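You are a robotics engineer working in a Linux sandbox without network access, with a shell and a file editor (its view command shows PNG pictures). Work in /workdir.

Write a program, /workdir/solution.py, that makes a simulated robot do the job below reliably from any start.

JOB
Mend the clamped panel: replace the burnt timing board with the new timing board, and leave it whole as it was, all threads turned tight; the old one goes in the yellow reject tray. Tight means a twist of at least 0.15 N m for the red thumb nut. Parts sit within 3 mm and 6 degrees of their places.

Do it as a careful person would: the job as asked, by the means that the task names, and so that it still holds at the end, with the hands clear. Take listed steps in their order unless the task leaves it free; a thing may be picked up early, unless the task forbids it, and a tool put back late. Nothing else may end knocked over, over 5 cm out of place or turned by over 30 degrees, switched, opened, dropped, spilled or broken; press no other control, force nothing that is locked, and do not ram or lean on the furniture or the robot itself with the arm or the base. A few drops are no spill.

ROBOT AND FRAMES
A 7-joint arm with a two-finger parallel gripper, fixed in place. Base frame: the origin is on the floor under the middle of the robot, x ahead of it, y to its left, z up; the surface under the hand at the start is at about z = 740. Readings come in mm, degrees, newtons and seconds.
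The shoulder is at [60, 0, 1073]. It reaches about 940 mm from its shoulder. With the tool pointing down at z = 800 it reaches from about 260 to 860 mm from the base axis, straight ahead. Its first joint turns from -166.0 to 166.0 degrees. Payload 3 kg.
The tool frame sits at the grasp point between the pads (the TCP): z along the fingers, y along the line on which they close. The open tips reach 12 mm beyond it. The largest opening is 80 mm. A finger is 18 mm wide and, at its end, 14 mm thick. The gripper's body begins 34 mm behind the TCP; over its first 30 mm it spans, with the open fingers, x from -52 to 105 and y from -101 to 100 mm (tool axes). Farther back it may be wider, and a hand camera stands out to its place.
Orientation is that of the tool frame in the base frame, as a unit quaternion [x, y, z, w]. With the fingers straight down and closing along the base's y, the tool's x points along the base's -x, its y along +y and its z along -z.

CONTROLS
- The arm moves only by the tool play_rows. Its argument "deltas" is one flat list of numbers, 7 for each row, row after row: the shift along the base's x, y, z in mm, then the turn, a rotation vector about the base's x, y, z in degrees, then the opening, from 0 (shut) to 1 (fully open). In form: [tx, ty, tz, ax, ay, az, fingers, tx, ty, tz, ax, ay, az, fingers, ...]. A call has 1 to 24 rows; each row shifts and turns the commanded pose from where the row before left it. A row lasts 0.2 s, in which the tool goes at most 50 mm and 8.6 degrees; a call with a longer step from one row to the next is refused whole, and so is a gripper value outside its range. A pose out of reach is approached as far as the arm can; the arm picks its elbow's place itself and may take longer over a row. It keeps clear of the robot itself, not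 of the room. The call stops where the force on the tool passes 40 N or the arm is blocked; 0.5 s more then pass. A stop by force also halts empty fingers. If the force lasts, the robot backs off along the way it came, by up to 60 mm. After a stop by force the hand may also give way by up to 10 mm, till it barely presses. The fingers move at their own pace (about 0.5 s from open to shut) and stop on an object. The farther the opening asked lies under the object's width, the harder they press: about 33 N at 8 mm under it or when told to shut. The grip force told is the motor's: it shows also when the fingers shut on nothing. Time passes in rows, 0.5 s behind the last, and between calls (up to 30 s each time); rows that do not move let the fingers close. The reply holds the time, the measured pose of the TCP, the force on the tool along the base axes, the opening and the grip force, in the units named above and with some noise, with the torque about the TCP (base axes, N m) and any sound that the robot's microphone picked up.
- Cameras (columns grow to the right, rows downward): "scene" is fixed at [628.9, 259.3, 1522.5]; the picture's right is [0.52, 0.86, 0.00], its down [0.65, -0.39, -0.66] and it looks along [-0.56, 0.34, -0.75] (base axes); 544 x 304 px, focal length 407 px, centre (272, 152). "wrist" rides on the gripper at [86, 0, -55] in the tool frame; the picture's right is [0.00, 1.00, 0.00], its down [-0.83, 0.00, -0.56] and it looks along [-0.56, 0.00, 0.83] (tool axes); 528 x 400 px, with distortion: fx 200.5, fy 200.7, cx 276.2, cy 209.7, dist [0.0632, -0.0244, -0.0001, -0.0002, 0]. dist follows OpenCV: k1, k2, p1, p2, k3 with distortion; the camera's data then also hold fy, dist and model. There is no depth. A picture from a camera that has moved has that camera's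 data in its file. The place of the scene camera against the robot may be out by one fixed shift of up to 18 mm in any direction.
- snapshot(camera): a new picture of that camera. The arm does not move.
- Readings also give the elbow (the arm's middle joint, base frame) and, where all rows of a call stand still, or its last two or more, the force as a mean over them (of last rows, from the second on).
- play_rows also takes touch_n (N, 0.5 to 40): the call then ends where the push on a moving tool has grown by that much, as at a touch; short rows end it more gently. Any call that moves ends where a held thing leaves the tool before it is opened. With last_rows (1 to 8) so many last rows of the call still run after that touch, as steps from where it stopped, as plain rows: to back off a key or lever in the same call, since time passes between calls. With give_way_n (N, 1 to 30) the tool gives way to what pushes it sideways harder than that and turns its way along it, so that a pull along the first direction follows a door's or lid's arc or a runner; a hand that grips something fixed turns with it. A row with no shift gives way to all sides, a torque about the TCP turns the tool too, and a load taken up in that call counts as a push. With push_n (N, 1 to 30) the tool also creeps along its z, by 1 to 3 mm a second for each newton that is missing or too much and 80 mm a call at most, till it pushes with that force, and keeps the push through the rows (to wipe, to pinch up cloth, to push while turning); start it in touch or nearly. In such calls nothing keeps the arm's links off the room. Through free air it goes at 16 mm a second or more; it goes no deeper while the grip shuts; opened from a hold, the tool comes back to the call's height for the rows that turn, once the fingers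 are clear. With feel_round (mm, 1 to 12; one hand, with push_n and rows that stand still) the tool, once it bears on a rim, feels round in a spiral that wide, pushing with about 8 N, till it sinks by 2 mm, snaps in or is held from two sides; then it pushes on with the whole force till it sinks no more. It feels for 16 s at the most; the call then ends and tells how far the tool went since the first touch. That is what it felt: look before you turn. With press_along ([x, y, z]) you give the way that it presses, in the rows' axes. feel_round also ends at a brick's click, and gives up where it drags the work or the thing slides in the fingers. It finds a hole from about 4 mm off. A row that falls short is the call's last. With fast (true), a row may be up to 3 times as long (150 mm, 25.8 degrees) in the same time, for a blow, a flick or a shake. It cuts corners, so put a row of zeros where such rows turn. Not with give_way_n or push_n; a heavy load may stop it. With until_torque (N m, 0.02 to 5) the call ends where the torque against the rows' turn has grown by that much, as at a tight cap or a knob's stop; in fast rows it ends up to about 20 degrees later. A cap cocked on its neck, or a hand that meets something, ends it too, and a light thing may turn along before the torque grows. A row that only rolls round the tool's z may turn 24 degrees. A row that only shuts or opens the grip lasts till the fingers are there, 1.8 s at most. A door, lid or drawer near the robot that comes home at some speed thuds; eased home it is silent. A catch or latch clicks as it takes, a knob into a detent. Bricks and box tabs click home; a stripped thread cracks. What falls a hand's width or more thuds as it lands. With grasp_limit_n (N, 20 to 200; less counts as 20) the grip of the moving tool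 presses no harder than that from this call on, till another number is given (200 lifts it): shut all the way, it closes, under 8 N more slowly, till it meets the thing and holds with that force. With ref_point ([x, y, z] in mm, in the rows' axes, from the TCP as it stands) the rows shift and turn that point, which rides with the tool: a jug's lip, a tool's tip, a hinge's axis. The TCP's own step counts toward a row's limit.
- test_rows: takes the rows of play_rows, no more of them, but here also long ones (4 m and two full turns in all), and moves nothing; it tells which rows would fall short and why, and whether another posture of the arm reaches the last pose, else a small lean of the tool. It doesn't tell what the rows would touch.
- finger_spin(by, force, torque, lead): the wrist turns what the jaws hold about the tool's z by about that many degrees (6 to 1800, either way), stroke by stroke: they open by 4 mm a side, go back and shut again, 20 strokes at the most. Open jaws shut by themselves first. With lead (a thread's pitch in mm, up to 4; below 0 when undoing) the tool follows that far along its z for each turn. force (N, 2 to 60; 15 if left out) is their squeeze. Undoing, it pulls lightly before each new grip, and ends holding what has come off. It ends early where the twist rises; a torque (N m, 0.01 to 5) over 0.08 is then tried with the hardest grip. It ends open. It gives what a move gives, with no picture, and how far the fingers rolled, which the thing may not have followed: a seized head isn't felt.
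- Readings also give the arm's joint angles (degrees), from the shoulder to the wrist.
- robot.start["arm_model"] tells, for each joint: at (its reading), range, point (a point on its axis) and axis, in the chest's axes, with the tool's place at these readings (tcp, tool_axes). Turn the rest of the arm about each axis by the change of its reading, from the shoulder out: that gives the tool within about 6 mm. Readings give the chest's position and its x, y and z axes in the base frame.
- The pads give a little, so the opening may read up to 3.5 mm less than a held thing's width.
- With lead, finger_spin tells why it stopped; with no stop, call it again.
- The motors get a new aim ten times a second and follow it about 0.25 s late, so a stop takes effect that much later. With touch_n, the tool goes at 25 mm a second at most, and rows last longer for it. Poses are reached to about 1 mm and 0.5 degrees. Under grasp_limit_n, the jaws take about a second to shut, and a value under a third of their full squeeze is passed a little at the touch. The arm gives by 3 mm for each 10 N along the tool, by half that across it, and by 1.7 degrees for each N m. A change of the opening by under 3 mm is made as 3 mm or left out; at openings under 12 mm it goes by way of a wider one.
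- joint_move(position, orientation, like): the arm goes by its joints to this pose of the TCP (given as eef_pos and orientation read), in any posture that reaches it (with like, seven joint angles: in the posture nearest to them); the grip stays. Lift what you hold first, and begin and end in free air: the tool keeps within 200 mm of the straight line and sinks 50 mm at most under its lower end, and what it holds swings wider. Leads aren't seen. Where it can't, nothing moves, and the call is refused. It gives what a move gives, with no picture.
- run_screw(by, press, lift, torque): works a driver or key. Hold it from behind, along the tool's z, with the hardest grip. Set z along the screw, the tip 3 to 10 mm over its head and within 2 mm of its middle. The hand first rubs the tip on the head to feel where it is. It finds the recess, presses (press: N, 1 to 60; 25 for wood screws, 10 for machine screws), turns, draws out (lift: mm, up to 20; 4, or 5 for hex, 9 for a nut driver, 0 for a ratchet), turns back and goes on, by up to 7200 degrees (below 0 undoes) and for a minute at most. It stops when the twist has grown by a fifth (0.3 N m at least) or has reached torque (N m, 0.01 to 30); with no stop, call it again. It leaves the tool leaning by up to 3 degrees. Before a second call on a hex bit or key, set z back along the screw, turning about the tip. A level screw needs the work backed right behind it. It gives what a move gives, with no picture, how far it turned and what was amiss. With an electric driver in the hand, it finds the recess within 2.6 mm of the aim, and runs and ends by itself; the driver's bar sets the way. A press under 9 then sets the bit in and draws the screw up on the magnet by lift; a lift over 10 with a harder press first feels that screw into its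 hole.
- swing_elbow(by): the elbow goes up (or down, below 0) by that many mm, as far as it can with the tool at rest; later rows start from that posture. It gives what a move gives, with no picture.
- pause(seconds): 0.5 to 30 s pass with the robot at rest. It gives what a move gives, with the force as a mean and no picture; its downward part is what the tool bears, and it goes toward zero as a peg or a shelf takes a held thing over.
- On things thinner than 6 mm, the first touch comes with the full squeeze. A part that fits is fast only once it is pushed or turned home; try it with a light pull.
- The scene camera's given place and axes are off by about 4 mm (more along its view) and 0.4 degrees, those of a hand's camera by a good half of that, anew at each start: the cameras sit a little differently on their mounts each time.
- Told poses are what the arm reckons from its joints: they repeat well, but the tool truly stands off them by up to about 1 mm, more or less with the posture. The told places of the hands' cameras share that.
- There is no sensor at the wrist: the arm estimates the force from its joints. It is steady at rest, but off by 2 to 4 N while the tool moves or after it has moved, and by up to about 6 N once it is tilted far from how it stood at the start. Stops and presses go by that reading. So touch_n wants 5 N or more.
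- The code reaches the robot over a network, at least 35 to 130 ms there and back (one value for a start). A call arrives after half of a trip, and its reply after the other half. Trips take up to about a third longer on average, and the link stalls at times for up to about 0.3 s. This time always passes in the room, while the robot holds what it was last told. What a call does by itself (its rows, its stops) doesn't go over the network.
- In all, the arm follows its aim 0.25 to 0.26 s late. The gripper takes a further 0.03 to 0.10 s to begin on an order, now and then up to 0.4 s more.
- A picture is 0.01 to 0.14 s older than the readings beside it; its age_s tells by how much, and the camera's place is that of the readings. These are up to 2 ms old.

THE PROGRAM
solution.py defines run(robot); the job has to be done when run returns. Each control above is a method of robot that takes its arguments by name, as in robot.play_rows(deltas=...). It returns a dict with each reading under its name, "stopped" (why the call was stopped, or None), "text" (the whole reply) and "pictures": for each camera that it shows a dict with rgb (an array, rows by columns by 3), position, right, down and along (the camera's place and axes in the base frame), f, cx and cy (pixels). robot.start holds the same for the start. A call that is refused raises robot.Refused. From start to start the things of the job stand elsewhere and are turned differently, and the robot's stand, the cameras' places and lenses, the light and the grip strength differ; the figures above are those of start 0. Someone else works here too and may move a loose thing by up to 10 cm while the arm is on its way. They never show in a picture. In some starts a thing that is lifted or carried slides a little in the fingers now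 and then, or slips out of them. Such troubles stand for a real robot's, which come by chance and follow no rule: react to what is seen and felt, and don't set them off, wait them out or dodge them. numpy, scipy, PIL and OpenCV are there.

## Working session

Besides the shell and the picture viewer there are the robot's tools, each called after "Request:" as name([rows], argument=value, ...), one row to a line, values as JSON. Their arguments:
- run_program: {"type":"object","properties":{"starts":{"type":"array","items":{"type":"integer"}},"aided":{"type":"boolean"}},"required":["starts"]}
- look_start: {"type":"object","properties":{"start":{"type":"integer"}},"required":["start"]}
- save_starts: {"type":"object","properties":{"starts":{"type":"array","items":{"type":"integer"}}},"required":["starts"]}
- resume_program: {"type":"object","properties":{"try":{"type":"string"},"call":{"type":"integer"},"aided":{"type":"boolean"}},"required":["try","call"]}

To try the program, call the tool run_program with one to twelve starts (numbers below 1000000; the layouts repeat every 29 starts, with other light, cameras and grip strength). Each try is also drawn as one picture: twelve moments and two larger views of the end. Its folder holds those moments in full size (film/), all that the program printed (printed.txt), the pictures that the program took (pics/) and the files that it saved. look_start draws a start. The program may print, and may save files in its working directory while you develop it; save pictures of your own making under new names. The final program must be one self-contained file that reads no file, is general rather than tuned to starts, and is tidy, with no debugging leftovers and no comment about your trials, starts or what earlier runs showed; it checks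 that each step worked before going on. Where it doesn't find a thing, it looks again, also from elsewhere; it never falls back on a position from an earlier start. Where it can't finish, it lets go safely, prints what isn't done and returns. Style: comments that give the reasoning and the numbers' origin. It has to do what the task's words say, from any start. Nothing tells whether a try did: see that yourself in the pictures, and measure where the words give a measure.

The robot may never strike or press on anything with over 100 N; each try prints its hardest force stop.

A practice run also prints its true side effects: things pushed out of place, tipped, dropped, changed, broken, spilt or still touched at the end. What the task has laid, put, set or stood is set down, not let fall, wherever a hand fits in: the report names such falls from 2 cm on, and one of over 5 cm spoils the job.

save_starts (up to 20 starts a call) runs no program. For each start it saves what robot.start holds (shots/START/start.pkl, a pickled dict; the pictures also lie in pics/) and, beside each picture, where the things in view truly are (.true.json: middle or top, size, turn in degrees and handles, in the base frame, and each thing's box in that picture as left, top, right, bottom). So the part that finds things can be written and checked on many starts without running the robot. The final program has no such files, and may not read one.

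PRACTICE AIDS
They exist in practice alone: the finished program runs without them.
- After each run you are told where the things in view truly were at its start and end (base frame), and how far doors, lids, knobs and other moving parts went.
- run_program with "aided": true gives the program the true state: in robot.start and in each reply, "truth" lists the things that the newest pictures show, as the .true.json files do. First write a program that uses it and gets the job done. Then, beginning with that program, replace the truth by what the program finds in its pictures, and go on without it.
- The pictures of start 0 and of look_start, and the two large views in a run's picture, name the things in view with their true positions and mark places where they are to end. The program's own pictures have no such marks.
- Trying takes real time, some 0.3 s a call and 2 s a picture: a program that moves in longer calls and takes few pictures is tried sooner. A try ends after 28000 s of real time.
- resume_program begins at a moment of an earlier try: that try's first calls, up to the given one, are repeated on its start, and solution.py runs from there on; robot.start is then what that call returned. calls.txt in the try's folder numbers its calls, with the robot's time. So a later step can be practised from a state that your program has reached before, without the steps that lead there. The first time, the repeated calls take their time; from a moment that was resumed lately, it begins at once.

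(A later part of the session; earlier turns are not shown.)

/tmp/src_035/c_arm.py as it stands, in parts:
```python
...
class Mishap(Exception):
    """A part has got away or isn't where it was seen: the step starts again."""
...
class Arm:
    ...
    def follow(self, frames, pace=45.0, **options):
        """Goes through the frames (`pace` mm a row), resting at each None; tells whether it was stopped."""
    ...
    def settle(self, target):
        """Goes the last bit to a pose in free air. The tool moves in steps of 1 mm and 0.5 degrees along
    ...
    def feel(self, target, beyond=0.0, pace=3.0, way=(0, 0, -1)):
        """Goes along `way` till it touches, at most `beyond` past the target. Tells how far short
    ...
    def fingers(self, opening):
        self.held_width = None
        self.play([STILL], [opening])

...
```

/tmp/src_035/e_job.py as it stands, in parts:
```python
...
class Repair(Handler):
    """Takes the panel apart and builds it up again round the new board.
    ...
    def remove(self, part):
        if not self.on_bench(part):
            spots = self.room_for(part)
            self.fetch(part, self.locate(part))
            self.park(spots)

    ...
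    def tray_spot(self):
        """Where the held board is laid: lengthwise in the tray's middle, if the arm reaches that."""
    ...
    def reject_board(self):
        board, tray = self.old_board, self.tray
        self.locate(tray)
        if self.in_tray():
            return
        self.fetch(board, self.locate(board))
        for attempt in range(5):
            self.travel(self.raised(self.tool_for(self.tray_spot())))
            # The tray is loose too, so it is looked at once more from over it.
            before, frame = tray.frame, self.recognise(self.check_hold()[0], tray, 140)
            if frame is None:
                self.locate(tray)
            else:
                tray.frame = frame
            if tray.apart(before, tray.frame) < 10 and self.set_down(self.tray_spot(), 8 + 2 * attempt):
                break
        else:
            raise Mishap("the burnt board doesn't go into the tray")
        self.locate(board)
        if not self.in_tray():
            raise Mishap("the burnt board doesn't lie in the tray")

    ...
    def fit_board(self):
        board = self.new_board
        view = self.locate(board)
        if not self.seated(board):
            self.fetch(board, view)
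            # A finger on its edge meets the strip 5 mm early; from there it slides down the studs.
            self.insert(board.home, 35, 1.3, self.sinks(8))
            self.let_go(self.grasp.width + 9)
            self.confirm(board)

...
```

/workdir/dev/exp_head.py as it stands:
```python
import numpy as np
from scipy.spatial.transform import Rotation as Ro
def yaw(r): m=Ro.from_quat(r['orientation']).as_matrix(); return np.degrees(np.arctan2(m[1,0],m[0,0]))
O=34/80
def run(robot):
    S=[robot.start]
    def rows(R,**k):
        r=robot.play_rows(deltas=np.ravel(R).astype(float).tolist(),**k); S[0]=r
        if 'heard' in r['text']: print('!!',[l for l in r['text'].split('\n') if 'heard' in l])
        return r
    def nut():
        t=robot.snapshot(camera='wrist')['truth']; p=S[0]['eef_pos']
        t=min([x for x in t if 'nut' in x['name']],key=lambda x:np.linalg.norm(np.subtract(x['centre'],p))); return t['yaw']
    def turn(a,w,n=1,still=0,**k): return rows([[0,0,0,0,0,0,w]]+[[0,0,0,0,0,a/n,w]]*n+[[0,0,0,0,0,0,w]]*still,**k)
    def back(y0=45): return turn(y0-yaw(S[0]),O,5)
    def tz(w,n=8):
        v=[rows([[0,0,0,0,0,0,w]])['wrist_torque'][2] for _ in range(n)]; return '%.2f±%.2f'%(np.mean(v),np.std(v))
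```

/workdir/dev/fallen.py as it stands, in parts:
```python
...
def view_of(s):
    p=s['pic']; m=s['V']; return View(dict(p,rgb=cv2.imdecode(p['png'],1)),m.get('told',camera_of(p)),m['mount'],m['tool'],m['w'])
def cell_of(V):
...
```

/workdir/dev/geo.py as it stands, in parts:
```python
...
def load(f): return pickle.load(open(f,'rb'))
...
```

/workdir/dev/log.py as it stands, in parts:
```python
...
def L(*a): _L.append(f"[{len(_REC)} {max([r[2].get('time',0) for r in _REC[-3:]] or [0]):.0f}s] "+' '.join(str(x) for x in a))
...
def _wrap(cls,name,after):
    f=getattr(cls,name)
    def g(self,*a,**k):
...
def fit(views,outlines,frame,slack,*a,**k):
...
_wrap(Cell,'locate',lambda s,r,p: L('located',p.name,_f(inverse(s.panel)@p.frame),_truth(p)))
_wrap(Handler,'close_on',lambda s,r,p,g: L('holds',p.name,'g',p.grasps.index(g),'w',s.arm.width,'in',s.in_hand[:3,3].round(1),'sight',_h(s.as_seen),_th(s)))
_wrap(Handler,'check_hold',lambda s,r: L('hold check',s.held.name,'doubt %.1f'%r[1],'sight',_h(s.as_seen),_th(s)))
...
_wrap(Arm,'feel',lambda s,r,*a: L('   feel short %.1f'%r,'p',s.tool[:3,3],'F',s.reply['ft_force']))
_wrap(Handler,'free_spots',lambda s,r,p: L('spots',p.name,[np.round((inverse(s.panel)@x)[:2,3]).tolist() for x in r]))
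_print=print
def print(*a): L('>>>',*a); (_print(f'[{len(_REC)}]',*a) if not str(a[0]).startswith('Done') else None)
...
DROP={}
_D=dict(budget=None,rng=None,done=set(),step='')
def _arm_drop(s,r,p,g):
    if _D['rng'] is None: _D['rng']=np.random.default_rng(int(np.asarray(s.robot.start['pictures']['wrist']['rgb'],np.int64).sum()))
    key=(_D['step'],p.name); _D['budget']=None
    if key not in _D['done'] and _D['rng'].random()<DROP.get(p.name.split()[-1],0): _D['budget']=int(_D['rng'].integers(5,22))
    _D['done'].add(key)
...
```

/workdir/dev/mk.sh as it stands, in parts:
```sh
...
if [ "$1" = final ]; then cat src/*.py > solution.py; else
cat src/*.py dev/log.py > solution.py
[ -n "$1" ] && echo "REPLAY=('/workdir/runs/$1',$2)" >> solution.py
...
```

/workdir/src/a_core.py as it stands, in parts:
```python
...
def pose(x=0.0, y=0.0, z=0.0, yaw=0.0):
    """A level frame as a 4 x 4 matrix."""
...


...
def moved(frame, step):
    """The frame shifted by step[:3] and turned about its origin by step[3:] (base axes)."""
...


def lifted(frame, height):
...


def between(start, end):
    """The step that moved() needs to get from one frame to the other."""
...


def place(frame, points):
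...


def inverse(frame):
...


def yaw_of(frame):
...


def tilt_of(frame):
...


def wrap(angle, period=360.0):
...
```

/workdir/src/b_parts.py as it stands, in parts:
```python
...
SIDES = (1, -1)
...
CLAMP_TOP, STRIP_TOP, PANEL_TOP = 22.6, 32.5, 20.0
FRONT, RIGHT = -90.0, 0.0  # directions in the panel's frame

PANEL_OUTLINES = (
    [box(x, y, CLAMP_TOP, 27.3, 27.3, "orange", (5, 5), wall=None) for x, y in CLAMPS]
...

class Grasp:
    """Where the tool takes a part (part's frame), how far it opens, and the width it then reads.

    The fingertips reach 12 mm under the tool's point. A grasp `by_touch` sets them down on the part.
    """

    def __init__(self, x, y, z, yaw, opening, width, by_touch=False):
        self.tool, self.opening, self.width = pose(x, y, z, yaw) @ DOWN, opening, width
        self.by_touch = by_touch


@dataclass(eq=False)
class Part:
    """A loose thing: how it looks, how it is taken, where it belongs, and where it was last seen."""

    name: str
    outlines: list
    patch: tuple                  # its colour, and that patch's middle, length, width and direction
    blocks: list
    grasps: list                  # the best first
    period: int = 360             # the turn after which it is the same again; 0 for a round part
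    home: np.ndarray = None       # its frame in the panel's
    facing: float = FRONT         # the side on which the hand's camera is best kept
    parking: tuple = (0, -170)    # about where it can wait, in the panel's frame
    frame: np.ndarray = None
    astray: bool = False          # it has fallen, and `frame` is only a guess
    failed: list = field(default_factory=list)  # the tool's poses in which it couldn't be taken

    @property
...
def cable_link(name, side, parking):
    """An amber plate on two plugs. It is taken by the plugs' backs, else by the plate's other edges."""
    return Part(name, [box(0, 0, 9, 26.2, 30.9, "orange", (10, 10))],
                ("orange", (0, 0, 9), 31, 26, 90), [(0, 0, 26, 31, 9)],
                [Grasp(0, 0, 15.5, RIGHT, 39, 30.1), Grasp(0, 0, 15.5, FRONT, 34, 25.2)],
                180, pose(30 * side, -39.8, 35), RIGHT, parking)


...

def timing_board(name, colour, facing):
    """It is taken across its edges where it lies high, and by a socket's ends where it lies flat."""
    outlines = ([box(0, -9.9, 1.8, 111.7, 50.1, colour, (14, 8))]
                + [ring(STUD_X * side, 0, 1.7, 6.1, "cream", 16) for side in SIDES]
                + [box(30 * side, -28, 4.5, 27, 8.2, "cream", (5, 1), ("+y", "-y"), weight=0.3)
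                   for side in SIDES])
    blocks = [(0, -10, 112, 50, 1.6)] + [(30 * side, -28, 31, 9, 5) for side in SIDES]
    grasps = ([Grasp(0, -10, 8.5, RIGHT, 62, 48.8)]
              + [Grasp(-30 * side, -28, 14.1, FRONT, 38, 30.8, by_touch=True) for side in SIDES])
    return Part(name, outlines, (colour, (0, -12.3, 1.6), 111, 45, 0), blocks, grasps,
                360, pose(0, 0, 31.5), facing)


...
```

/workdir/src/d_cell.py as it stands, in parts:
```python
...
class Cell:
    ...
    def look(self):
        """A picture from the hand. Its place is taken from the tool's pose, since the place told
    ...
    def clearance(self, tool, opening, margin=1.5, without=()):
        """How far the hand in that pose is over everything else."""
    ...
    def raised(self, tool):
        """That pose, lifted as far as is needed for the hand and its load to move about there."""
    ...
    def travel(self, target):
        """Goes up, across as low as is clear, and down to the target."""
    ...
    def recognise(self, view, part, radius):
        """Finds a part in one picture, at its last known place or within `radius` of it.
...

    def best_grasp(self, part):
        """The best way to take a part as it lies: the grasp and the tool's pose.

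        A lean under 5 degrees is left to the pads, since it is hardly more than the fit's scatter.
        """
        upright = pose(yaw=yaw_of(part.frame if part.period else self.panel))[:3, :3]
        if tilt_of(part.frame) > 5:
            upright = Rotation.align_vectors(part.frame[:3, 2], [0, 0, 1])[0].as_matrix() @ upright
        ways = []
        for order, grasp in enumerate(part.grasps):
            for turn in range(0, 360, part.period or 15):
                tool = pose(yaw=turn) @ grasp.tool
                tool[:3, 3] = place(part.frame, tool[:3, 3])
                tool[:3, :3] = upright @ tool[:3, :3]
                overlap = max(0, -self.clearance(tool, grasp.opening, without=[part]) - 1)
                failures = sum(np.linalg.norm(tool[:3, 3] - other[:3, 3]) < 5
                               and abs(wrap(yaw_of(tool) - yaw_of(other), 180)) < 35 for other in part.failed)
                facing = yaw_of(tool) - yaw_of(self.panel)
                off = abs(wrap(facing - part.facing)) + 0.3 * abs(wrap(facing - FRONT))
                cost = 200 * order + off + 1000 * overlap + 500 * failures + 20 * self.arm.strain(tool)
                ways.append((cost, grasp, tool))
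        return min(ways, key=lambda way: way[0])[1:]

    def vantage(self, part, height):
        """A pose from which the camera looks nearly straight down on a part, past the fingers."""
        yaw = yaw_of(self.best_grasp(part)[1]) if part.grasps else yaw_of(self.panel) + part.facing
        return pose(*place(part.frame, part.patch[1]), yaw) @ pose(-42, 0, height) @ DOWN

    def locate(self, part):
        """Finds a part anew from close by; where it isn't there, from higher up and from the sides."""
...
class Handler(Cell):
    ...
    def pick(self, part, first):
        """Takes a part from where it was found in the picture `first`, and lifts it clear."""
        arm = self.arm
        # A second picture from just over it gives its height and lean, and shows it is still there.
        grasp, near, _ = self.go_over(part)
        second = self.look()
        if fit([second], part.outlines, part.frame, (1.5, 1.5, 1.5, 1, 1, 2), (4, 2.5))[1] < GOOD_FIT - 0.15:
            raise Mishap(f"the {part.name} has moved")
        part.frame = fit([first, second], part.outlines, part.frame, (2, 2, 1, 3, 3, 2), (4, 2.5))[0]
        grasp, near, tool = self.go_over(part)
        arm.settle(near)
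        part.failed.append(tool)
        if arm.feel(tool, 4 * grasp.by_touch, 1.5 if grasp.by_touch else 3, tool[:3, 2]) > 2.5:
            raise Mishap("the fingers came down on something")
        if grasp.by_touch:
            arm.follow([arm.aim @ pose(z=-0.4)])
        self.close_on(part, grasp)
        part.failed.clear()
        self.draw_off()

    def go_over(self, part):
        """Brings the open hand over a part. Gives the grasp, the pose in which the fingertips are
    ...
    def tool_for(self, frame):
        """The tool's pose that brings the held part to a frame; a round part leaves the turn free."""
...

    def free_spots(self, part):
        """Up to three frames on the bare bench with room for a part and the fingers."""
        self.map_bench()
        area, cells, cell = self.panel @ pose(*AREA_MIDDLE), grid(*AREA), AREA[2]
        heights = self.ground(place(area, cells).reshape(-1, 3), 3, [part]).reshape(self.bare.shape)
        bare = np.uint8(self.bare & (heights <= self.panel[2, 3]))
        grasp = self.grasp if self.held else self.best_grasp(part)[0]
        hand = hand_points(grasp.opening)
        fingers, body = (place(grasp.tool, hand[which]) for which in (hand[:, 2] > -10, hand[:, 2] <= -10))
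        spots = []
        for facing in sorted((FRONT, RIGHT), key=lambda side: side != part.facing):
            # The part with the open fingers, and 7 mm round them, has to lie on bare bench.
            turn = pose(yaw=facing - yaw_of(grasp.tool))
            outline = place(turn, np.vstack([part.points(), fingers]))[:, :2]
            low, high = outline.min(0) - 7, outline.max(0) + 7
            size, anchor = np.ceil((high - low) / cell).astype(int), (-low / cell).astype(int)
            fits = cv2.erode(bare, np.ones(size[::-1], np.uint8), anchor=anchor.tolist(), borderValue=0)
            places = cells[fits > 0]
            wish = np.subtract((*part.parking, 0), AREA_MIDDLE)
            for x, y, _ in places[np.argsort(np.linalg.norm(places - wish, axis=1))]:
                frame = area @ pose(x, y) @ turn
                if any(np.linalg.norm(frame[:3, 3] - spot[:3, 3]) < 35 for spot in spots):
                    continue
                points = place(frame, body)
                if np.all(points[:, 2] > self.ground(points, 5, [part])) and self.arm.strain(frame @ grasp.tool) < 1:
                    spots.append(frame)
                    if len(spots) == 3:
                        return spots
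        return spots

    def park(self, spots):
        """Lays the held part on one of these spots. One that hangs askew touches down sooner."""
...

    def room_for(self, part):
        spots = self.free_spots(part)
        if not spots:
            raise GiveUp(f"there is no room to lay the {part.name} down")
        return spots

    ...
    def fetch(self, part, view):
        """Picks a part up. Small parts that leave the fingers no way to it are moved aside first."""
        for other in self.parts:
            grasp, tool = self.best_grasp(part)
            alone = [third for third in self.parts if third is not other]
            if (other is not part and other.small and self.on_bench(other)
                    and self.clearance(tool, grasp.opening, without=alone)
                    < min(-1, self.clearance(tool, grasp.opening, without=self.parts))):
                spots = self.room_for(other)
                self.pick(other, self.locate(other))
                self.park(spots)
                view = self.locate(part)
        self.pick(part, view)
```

Request:
resume_program(try="035_start73", call=553, aided=true)

```text
start 73: the program ran to its end; ended at 860 s after 17 calls; force stops 2, the hardest at 41 N; side effects: none; picture: runs/036_start73/film.png
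truly, at the start (base frame, mm): new timing board middle [357.0, 476.0, 761.0], turned 19.0 degrees; shield cover middle [180.0, 641.0, 789.0], turned 0.0 degrees; red thumb nut middle [133.0, 663.0, 797.0], turned 0.0 degrees; red thumb nut middle [227.0, 663.0, 797.0], turned 0.0 degrees; yellow reject tray top [420.0, 683.0, 744.0], turned -180.0 degrees; board rest middle [357.0, 476.0, 749.0], turned 19.0 degrees; yellow reject tray middle [420.0, 683.0, 751.0], turned 0.0 degrees; small brown carton left bottom flap middle [630.0, 493.0, 748.0], turned to 0.0 degrees (shut 90.0, open 0.0)
truly, at the end (base frame, mm): new timing board middle [180.0, 654.0, 775.0], turned 0.0 degrees; shield cover middle [107.0, 505.0, 755.0], turned 0.0 degrees; amber cable link middle [150.0, 623.0, 780.0], turned 1.0 degrees; amber cable link middle [201.0, 459.0, 744.0], turned 0.0 degrees; red thumb nut middle [81.0, 436.0, 747.0], turned -67.0 degrees; red thumb nut middle [142.0, 437.0, 747.0], turned -35.0 degrees; burnt timing board middle [424.0, 685.0, 747.0], turned 90.0 degrees; yellow reject tray top [424.0, 683.0, 744.0], turned -179.0 degrees; clear lens middle [-38.0, 718.0, 755.0], turned -180.0 degrees; clear lens middle [-38.0, 763.0, 755.0], turned -180.0 degrees; clear lens middle [-82.0, 718.0, 755.0], turned -180.0 degrees; board rest middle [357.0, 476.0, 749.0], turned 19.0 degrees; clear lens middle [-82.0, 763.0, 755.0], turned -180.0 degrees; yellow reject tray middle [424.0, 683.0, 751.0], turned 1.0 degrees; clear lens middle [-126.0, 718.0, 755.0], turned -180.0 degrees; corner guide middle [-38.0, 853.0, 760.0], turned 0.0 degrees
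truly, parts that move: small brown carton left bottom flap turns from 90 (shut) to 0 (open) degrees: 0 at the start, 0 to 0 on the way, 0 at the end; small brown carton left top flap turns from 90 (shut) to 0 (open) degrees: 0 at the start, 0 to 0 on the way, 0 at the end; small brown carton left wall turns from 90 (shut) to 0 (open) degrees: 2 at the start, 2 to 2 on the way, 2 at the end; small brown carton front bottom flap turns from 90 (shut) to 0 (open) degrees: 0 at the start, 0 to 0 on the way, 0 at the end; small brown carton front top flap turns from 90 (shut) to 0 (open) degrees: 0 at the start, 0 to 0 on the way, 0 at the end
[('ming board', [180.0, 654.0, 775.0], 0.0, 0), ('cable link', [150.0, 623.0, 781.0], 0.0, 0)]
26 [150.0, 622.9, 790.3] [-1.7, -9.7, 35.0] None
[('ming board', [180.0, 654.0, 775.0], 0.0, 0), ('cable link', [150.0, 623.0, 781.0], 0.0, 0)]
32 [150.2, 623.1, 790.5] [-0.2, -3.0, 2.9] stopped in row 2: the force on the tool passed its limit at 41 N (the readings are from after the stop); the commanded pose is now the measured one
[('ming board', [180.0, 654.0, 775.0], 0.0, 0), ('cable link', [150.0, 624.0, 781.0], 0.0, 0)]
38 [150.4, 623.4, 790.3] [-0.2, -6.4, 5.5] stopped in row 8: the force on the tool passed its limit at 41 N (the readings are from after the stop); the commanded pose is now the measured one
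[('ming board', [180.0, 654.0, 775.0], 0.0, 0), ('cable link', [150.0, 624.0, 781.0], 0.0, 0)]
[('ming board', [180.0, 654.0, 775.0], 0.0, 0), ('cable link', [150.0, 623.0, 781.0], 1.0, 0)]
!! ['heard: snap']
[150.7, 624.1, 796.9] [-1.3, -0.5, 1.0] stopped in row 16: the force on the tool changed by as much as was asked; the commanded pose now lies on the row's line, as far along as the tool got
[('ming board', [180.0, 654.0, 775.0], 0.0, 0), ('cable link', [150.0, 623.0, 780.0], 1.0, 0)]
```

```bash
cd /workdir && cat dev/exp_head.py > solution.py; cat >> solution.py <<'E'
    for k in range(2):
        rows([[0,0,0,0,0,0,.45]]); rows([[0,0,2,0,0,0,.45]]); r=rows([[0,0,0,0,0,0,0]]); print(r['eef_pos'],r['grip_width'])
        r=rows([[0,0,-.5,0,0,0,0]]*24,touch_n=22); print(r['eef_pos'],r['ft_force'],bool(r['stopped']))
        if 'snap' in r['text']: break
E
```

```text
(no output)
```

Request:
resume_program(try="035_start73", call=553)

```text
start 73: the program ran to its end; ended at 848 s after 8 calls; force stops 0; side effects: tc link is still touched; picture: runs/037_start73/film.png
truly, at the start (base frame, mm): new timing board middle [357.0, 476.0, 761.0], turned 19.0 degrees; shield cover middle [180.0, 641.0, 789.0], turned 0.0 degrees; red thumb nut middle [133.0, 663.0, 797.0], turned 0.0 degrees; red thumb nut middle [227.0, 663.0, 797.0], turned 0.0 degrees; yellow reject tray top [420.0, 683.0, 744.0], turned -180.0 degrees; board rest middle [357.0, 476.0, 749.0], turned 19.0 degrees; yellow reject tray middle [420.0, 683.0, 751.0], turned 0.0 degrees; small brown carton left bottom flap middle [630.0, 493.0, 748.0], turned to 0.0 degrees (shut 90.0, open 0.0)
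truly, at the end (base frame, mm): new timing board middle [180.0, 654.0, 775.0], turned 0.0 degrees; shield cover middle [107.0, 505.0, 755.0], turned 0.0 degrees; amber cable link middle [150.0, 623.0, 780.0], turned 1.0 degrees; amber cable link middle [201.0, 459.0, 744.0], turned 0.0 degrees; red thumb nut middle [81.0, 436.0, 747.0], turned -67.0 degrees; red thumb nut middle [142.0, 437.0, 747.0], turned -35.0 degrees; burnt timing board middle [424.0, 685.0, 747.0], turned 90.0 degrees; yellow reject tray top [424.0, 683.0, 744.0], turned -179.0 degrees; clear lens middle [-38.0, 718.0, 755.0], turned -180.0 degrees; clear lens middle [-38.0, 763.0, 755.0], turned -180.0 degrees; clear lens middle [-82.0, 718.0, 755.0], turned -180.0 degrees; board rest middle [357.0, 476.0, 749.0], turned 19.0 degrees; push rivet middle [-38.0, 808.0, 751.0], turned -180.0 degrees; clear lens middle [-82.0, 763.0, 755.0], turned -180.0 degrees; yellow reject tray middle [424.0, 683.0, 751.0], turned 1.0 degrees; clear lens middle [-126.0, 718.0, 755.0], turned -180.0 degrees
truly, parts that move: small brown carton left bottom flap turns from 90 (shut) to 0 (open) degrees: 0 at the start, 0 to 0 on the way, 0 at the end
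[150.2, 622.4, 791.2] 25.3
[150.3, 622.3, 791.1] [-0.1, -0.8, 2.4] True
[149.9, 622.0, 791.8] 25.3
!! ['heard: snap']
[150.5, 621.6, 790.4] [0.3, -0.7, 1.1] True
```

```bash
cd /workdir && cat > dev/lk.py <<'E'
import glob,re,collections
R=collections.defaultdict(list)
for d in sorted(glob.glob('/workdir/runs/0[23][4578]_*/log.txt')):
    z=None
    for l in open(d):
        m=re.search(r'hold check \w+ cable link.*TRUE in hand \[(.*?)\] yaw (-?\d+)',l)
        if m:
            if z is not None: R[z].append('MISS')
            z=(round(float(m[1].split()[2])*2)/2,abs(int(m[2]))>45)
        elif z is not None and 'snap' in l: R[z].append('snap'); z=None
        elif '>>>' in l and z is not None: R[z].append('MISS'); z=None
for k in sorted(R): print(k,dict(collections.Counter(R[k])))
E
python dev/lk.py
```

```text
(8.0, False) {'MISS': 1}
(8.5, False) {'snap': 1}
(9.0, False) {'snap': 6}
(9.5, False) {'snap': 13, 'MISS': 1}
(9.5, True) {'MISS': 3}
(10.0, False) {'snap': 15, 'MISS': 1}
(10.0, True) {'MISS': 9}
(10.5, False) {'MISS': 2, 'snap': 7}
(10.5, True) {'MISS': 1}
(11.0, False) {'snap': 4}
(11.0, True) {'MISS': 1}
(11.5, False) {'snap': 2}
(12.0, False) {'snap': 1}
(12.5, False) {'MISS': 1}
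(13.5, False) {'MISS': 1}
```

```bash
cd /workdir && python - <<'E'
p='src/b_parts.py'; s=open(p).read()
a=s.index('class Grasp:'); b=s.index('@dataclass(eq=False)')
s=s[:a]+'''class Grasp:
    """Where the tool takes a part (part's frame), how far it opens, and the width it then reads.

    The fingertips reach 12 mm under the tool's point. A grasp `by_touch` sets them down on the part.
    `lean` turns the tool about its own x and y. The higher its `rank`, the less a grasp is liked.
    """

    def __init__(self, x, y, z, yaw, opening, width, rank=0, by_touch=False, lean=(0, 0)):
        self.tool = pose(x, y, z, yaw) @ DOWN @ moved(np.eye(4), [0, 0, 0, *lean, 0])
        self.opening, self.width, self.rank, self.by_touch = opening, width, rank, by_touch


'''+s[b:]
s=s.replace("    grasps: list                  # the best first\n","    grasps: list                  # the usual one first\n")
s=s.replace('''    """An amber plate on two plugs. It is taken by the plugs' backs, else by the plate's other edges."""''','''    """An amber plate on two plugs. It is taken by the plugs' backs, else across them; there the
    fingertips have to stay higher, or they bear on the sockets' ends before it is home."""''')
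s=s.replace("Grasp(0, 0, 15.5, FRONT, 34, 25.2)]","Grasp(0, 0, 18, FRONT, 34, 25.2, 1)]")
a=s.index('def timing_board('); b=s.index('    outlines = ([box(0, -9.9')
s=s[:a]+'''def board_grasps():
    """A board is taken across its edges where it lies high, and by a socket's ends where it lies flat.

    For one that has fallen askew there are makeshifts: the hand half a turn round, off the middle,
    or leaning against the board by up to 16 degrees, which the pads' friction still holds.
    """
    for flip in (0, 1):
        for x, (roll, pitch) in itertools.product((0, -36, 36), ((0, 0), (0, 16), (0, -16), (14, 0), (-14, 0))):
            # Under a roll one edge lies 6 mm farther down the pads, so they go that much deeper.
            yield Grasp(x, -10, 8.5 - 6 * bool(roll), FRONT + 180 * flip, 62, 48.8,
                        flip + MAKESHIFT * bool(x or roll or pitch), lean=(roll, pitch))
        for side, pitch in itertools.product(SIDES, (0, 16, -16)):
            # Under a pitch the fingertips touch with one corner, which is set beside the socket.
            y = -28 + (1 - 2 * flip) * pitch * -0.45
            yield Grasp(-30 * side, y, 14.1 + 2 * bool(pitch), FRONT + 180 * flip, 38, 30.8,
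                        1 + flip + MAKESHIFT * bool(pitch), True, (0, pitch))


def timing_board(name, colour, facing):
'''+s[b:]
a=s.index('    grasps = ([Grasp(0, -10, 8.5'); b=s.index('    return Part(name, outlines, (colour')
s=s[:a]+s[b:]
s=s.replace("111, 45, 0), blocks, grasps,","111, 45, 0), blocks, list(board_grasps()),")
s=s.replace('''FRONT, RIGHT = -90.0, 0.0  # directions in the panel's frame
''','''FRONT, RIGHT = -90.0, 0.0  # directions in the panel's frame
MAKESHIFT = 3              # the rank from which a grasp isn't good enough to fit a part with
''')
s=s.replace("8.5 - 6 * bool(roll), FRONT + 180 * flip","8.5 - 6 * bool(roll), RIGHT + 180 * flip")
open(p,'w').write(s)
E
cat > dev/g1.py <<'E'
exec(open('/workdir/dev/lib.py').read())
for g in board_grasps():
    if g.by_touch and g.tool[0,3]>0 or (not g.by_touch and g.tool[0,3]==0):
        P=place(g.tool,[(x,y,12) for x in (-9,9) for y in (-g.width/2,g.width/2)])
        print(g.rank,g.by_touch,P.round(1).tolist())
E
python dev/g1.py
```

```text
0 False [[-9.0, 14.4, -3.5], [-9.0, -34.4, -3.5], [9.0, 14.4, -3.5], [9.0, -34.4, -3.5]]
3 False [[-5.3, 14.4, -5.5], [-5.3, -34.4, -5.5], [12.0, 14.4, -0.6], [12.0, -34.4, -0.6]]
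3 False [[-12.0, 14.4, -0.6], [-12.0, -34.4, -0.6], [5.3, 14.4, -5.5], [5.3, -34.4, -5.5]]
3 False [[-9.0, 16.6, -3.2], [-9.0, -30.8, -15.0], [9.0, 16.6, -3.2], [9.0, -30.8, -15.0]]
3 False [[-9.0, 10.8, -15.0], [-9.0, -36.6, -3.2], [9.0, 10.8, -15.0], [9.0, -36.6, -3.2]]
1 True [[45.4, -19.0, 2.1], [14.6, -19.0, 2.1], [45.4, -37.0, 2.1], [14.6, -37.0, 2.1]]
4 True [[45.4, -29.9, 2.1], [14.6, -29.9, 2.1], [45.4, -47.2, 7.0], [14.6, -47.2, 7.0]]
4 True [[45.4, -8.8, 7.0], [14.6, -8.8, 7.0], [45.4, -26.1, 2.1], [14.6, -26.1, 2.1]]
1 False [[9.0, -34.4, -3.5], [9.0, 14.4, -3.5], [-9.0, -34.4, -3.5], [-9.0, 14.4, -3.5]]
4 False [[5.3, -34.4, -5.5], [5.3, 14.4, -5.5], [-12.0, -34.4, -0.6], [-12.0, 14.4, -0.6]]
4 False [[12.0, -34.4, -0.6], [12.0, 14.4, -0.6], [-5.3, -34.4, -5.5], [-5.3, 14.4, -5.5]]
4 False [[9.0, -36.6, -3.2], [9.0, 10.8, -15.0], [-9.0, -36.6, -3.2], [-9.0, 10.8, -15.0]]
4 False [[9.0, -30.8, -15.0], [9.0, 16.6, -3.2], [-9.0, -30.8, -15.0], [-9.0, 16.6, -3.2]]
2 True [[14.6, -37.0, 2.1], [45.4, -37.0, 2.1], [14.6, -19.0, 2.1], [45.4, -19.0, 2.1]]
5 True [[14.6, -26.1, 2.1], [45.4, -26.1, 2.1], [14.6, -8.8, 7.0], [45.4, -8.8, 7.0]]
5 True [[14.6, -47.2, 7.0], [45.4, -47.2, 7.0], [14.6, -29.9, 2.1], [45.4, -29.9, 2.1]]
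```

```bash
cd /workdir && python - <<'E'
p='src/b_parts.py'; s=open(p).read()
s=s.replace('''            # Under a pitch the fingertips touch with one corner, which is set beside the socket.
            y = -28 + (1 - 2 * flip) * pitch * -0.45
            yield Grasp(-30 * side, y, 14.1''','''            # Under a pitch the fingertips touch 2 mm sooner, with one corner.
            yield Grasp(-30 * side, -28, 14.1''')
open(p,'w').write(s)
p='src/d_cell.py'; s=open(p).read()
a=s.index('    def best_grasp(self'); b=s.index('    def vantage(self')
s=s[:a]+'''    def tool_on(self, part, grasp, turn):
        """The tool's pose for a grasp. A lean under 5 degrees is left to the pads, since it is hardly
        more than the fit's scatter; but fingertips that are set down on a part have to be square to it."""
        upright = pose(yaw=yaw_of(part.frame if part.period else self.panel))[:3, :3]
        if tilt_of(part.frame) > (1.5 if grasp.by_touch else 5):
            upright = Rotation.align_vectors(part.frame[:3, 2], [0, 0, 1])[0].as_matrix() @ upright
        tool = pose(yaw=turn) @ grasp.tool
        tool[:3, 3] = place(part.frame, tool[:3, 3])
        tool[:3, :3] = upright @ tool[:3, :3]
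        return tool

    def best_grasp(self, part):
        """The best way to take a part as it lies: the grasp and the tool's pose. Costs are in degrees
        of the hand's turn from its usual side; a mm of overlap with other things is as bad as a rank."""
        ways = []
        for grasp, turn in itertools.product(part.grasps, range(0, 360, part.period or 15)):
            tool = self.tool_on(part, grasp, turn)
            room = min(self.clearance(tool @ pose(z=-back), grasp.opening, without=[part]) for back in (0, 10))
            failures = sum(np.linalg.norm(tool[:3, 3] - other[:3, 3]) < 5 and tool[:3, 2] @ other[:3, 2] > 0.99
                           and abs(wrap(yaw_of(tool) - yaw_of(other), 180)) < 35 for other in part.failed)
            facing = yaw_of(tool) - yaw_of(self.panel)
            off = abs(wrap(facing - part.facing)) + 0.3 * abs(wrap(facing - FRONT))
            cost = off + 250 * (grasp.rank + max(0, -room - 1) + 3 * failures) + 20 * self.arm.strain(tool)
            ways.append((cost, grasp, tool))
        return min(ways, key=lambda way: way[0])[1:]

'''+s[b:]
open(p,'w').write(s)
E
cat > dev/g2.py <<'E'
__name__='x'
exec(open('/workdir/dev/fallen.py').read())
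S=pickle.load(open('/workdir/dev/fallen.pkl','rb')); last={}
for s in S:
    if 'board' in s['part']: last[s['run'],s['part']]=s
class A:
    def strain(s,t): return 0
for s in last.values():
    c=cell_of(s['V']); c.arm=A(); p=[p for p in c.parts if p.name==s['part']][0]; p.astray=True
    if c.rest.frame is None: c.parts.remove(c.rest)
    p.frame=c.recognise(view_of(s),p,120); t0=time.time(); g,tool=c.best_grasp(p); dt=time.time()-t0
    room=min(c.clearance(tool@pose(z=-b),g.opening,without=[p]) for b in (0,10))
    F=inverse(c.panel)@p.frame
    print(s['run'],p.name[:3],place(F,(0,-10,0)).round(),'yaw %.0f'%yaw_of(F),'up',F[2,:2].round(2),'| rank',g.rank,'socket' if g.by_touch else 'edge',g.tool[0,3],'tool tilt %.0f room %.1f  %.2fs'%(tilt_of(tool),room,dt))
E
python dev/g2.py
```

```text
027_start17 new [  0. -10.  32.] yaw 0 up [-0.    0.03] | rank 1 socket -30.0 tool tilt 2 room 12.9  0.11s
028_start43 new [150. -79.  18.] yaw -26 up [-0.27 -0.09] | rank 0 edge 0.0 tool tilt 17 room -0.7  0.11s
034_start58 bur [128.  23.  22.] yaw 62 up [0.02 0.03] | rank 1 socket -30.0 tool tilt 2 room 1.2  0.11s
034_start58 new [ 144. -128.    9.] yaw 20 up [0.16 0.02] | rank 1 socket -30.0 tool tilt 9 room 0.1  0.11s
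034_start60 new [ 277. -157.   18.] yaw 31 up [0.   0.02] | rank 0 edge 0.0 tool tilt 0 room 14.6  0.11s
034_start61 bur [159.  20.  21.] yaw 60 up [ 0.01 -0.01] | rank 1 socket -30.0 tool tilt 0 room 0.8  0.10s
034_start65 bur [ 0. -9. 32.] yaw 0 up [-0.    0.02] | rank 1 socket -30.0 tool tilt 0 room 13.3  0.10s
034_start65 new [ 169. -104.   13.] yaw 24 up [0.   0.51] | rank 2 socket -30.0 tool tilt 31 room 0.6  0.11s
035_start64 bur [95.  3. 28.] yaw 50 up [-0.07 -0.04] | rank 0 edge 0.0 tool tilt 0 room 4.4  0.12s
035_start64 new [ 227. -149.   18.] yaw -5 up [-0.    0.02] | rank 1 socket -30.0 tool tilt 0 room 1.5  0.11s
035_start69 bur [153.   2.  12.] yaw 84 up [-0.01  0.47] | rank 2 socket -30.0 tool tilt 28 room -12.4  0.12s
035_start70 bur [153.  20.  21.] yaw 57 up [ 0.01 -0.01] | rank 1 socket -30.0 tool tilt 0 room 3.2  0.11s
035_start71 bur [171.  20.  22.] yaw 64 up [ 0.01 -0.02] | rank 1 socket -30.0 tool tilt 0 room 0.9  0.11s
035_start71 new [ 140. -144.    3.] yaw 21 up [ 0.   -0.07] | rank 1 socket -30.0 tool tilt 4 room 2.3  0.12s
035_start72 bur [ 89. -13.  34.] yaw 14 up [0.   0.57] | rank 2 socket 30.0 tool tilt 35 room 0.3  0.13s
035_start73 bur [135.   6.  20.] yaw 60 up [-0.19  0.41] | rank 2 socket -30.0 tool tilt 27 room -0.0  0.18s
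035_start73 new [ 109. -113.   14.] yaw -6 up [-0.01  0.56] | rank 4 socket -30.0 tool tilt 18 room 3.4  0.14s
035_start74 bur [174.  19.  21.] yaw 65 up [ 0.01 -0.02] | rank 1 socket -30.0 tool tilt 0 room 1.0  0.12s
035_start75 bur [ -1. -10.  32.] yaw 0 up [-0.    0.01] | rank 1 socket -30.0 tool tilt 0 room 13.8  0.12s
035_start75 new [ 143. -105.   16.] yaw 20 up [0.   0.65] | rank 2 socket -30.0 tool tilt 40 room 0.5  0.12s
035_start76 bur [134.  15.  21.] yaw 51 up [0.02 0.06] | rank 1 socket -30.0 tool tilt 4 room 0.3  0.12s
035_start76 new [ 229. -106.   21.] yaw -9 up [-0.03 -0.01] | rank 1 socket -30.0 tool tilt 0 room 6.5  0.28s
035_start77 bur [164.  21.  21.] yaw 61 up [ 0.01 -0.01] | rank 1 socket -30.0 tool tilt 0 room 0.6  0.12s
035_start77 new [ 81. -32.  31.] yaw 6 up [-0.1 -0.2] | rank 1 socket -30.0 tool tilt 13 room 3.2  0.12s
```

```bash
cd /workdir && python - <<'E'
p='src/d_cell.py'; s=open(p).read()
old=s[s.index("        # A second picture from just over it"):s.index("        if grasp.by_touch:\n            arm.follow([arm.aim @ pose(z=-0.4)])")]
new='''        part.astray = True  # should this fail, it is looked for afresh
        # A second picture from just over it gives its height and lean, and shows it is still there.
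        self.go_over(part)
        second = self.look()
        frame = fit([first, second], part.outlines, part.frame, (3, 3, 3, 6, 6, 3), (6, 4, 2.5))[0]
        if fit([second], part.outlines, frame, (1.5, 1.5, 1.5, 1, 1, 2), (4, 2.5))[1] < GOOD_FIT - 0.15:
            raise Mishap(f"the {part.name} has moved")
        part.frame = frame
        grasp, near, tool = self.go_over(part)
        arm.settle(near)
        part.failed.append(tool)
        if arm.feel(tool, 4 * grasp.by_touch, 1.5 if grasp.by_touch else 3, tool[:3, 2]) > 2.5:
            raise Mishap("the fingers came down on something")
'''
s=s.replace(old,new)
s=s.replace("        part.failed.clear()\n","        part.failed, part.astray = [], False\n")
s=s.replace('''    def free_spots(self, part):
        """Up to three frames on the bare bench with room for a part and the fingers."""
''','''    def free_spots(self, part, away_from=None):
        """Up to three frames on the bare bench with room for a part and the fingers."""
''')
s=s.replace('''        bare = np.uint8(self.bare & (heights <= self.panel[2, 3]))
''','''        bare = np.uint8(self.bare & (heights <= self.panel[2, 3]))
        if away_from:  # the open fingers need 40 mm round that part's middle
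            bare &= np.linalg.norm(place(inverse(away_from.frame) @ area, cells), axis=-1) > 40
''')
s=s.replace('''    def room_for(self, part):
        spots = self.free_spots(part)''','''    def room_for(self, part, away_from=None):
        spots = self.free_spots(part, away_from)''')
s=s.replace("spots = self.room_for(other)","spots = self.room_for(other, part)")
open(p,'w').write(s)
p='src/e_job.py'; s=open(p).read()
s=s.replace('''        self.fetch(board, self.locate(board))
        for attempt in range(5):
''','''        self.fetch(board, self.locate(board))
        # It is turned only over the tray: turned, it would fit into the gap beside the panel if it fell.
        across = between(self.arm.aim, self.tool_for(self.tray_spot())) * [1, 1, 1, 0, 0, 0]
        self.travel(self.raised(moved(self.arm.aim, across)))
        for attempt in range(5):
''')
s=s.replace('''            self.fetch(board, view)
            # A finger on its edge''','''            self.fetch(board, view)
            if self.grasp.rank >= MAKESHIFT:
                raise Mishap("the new board has to be laid down and taken squarely")
            # A finger on its edge''')
open(p,'w').write(s)
p='dev/log.py'; s=open(p).read()
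s=s.replace("_wrap(Handler,'free_spots',lambda s,r,p:","_wrap(Handler,'free_spots',lambda s,r,p,*a:")
s=s.replace("L('holds',p.name,'g',p.grasps.index(g),","L('holds',p.name,'g',g.rank,'touch' if g.by_touch else '','tilt %.0f'%tilt_of(s.arm.tool),")
s=s.replace("_D['budget']=int(_D['rng'].integers(5,22))","_D['budget']=int(_D['rng'].integers(*BUDGET.get(p.name.split()[0],(5,22))))")
s=s.replace("DROP={}\n","DROP={}; BUDGET={}\n")
s+='''
CYCLES=0
_steps=Repair.steps
def _steps2(s):
    S=_steps(s)
    if not CYCLES: return S
    def quiet(f):
        def g():
            old=dict(DROP); DROP.clear()
            try: f()
            finally: DROP.update(old)
        return g
    def back_on():
        s.new_board,keep=s.old_board,s.new_board
        try: s.fit_board()
        finally: s.new_board=keep
    def back_off():
        b=s.new_board; s.fetch(b,s.locate(b)); s.park([lifted(s.rest.frame,s.rest.top)])
    out=S[:6]
    for i in range(CYCLES):
        out+=[(f'reject {i}',s.reject_board)]+([(f'undo reject {i}',quiet(back_on))] if i<CYCLES-1 else [])
    for i in range(CYCLES):
        out+=[(f'fit {i}',s.fit_board)]+([(f'undo fit {i}',quiet(back_off))] if i<CYCLES-1 else [])
    return out+S[8:10]
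Repair.steps=_steps2
'''
open(p,'w').write(s)
E
dev/mk.sh; echo "DROP=dict(board=1); CYCLES=4; CROSS=True; BUDGET=dict(burnt=(7,26),new=(3,20))" >> solution.py; grep -n "astray" src/*.py | cut -c1-140
```

```text
src/b_parts.py:67:    astray: bool = False          # it has fallen, and `frame` is only a guess
src/d_cell.py:258:            if (try_out(guess, (4, 4, 1.5, 0.7, 0.7, 5)) > GOOD_FIT + 0.05 and not part.astray
src/d_cell.py:301:        for height, x, y, radius in searches[part.astray:]:
src/d_cell.py:314:                    part.astray = False
src/d_cell.py:327:        part.astray = True  # should this fail, it is looked for afresh
src/d_cell.py:343:        part.failed, part.astray = [], False
src/e_job.py:302:            self.held, part.astray = None, True
src/e_job.py:311:            if part.astray:
```

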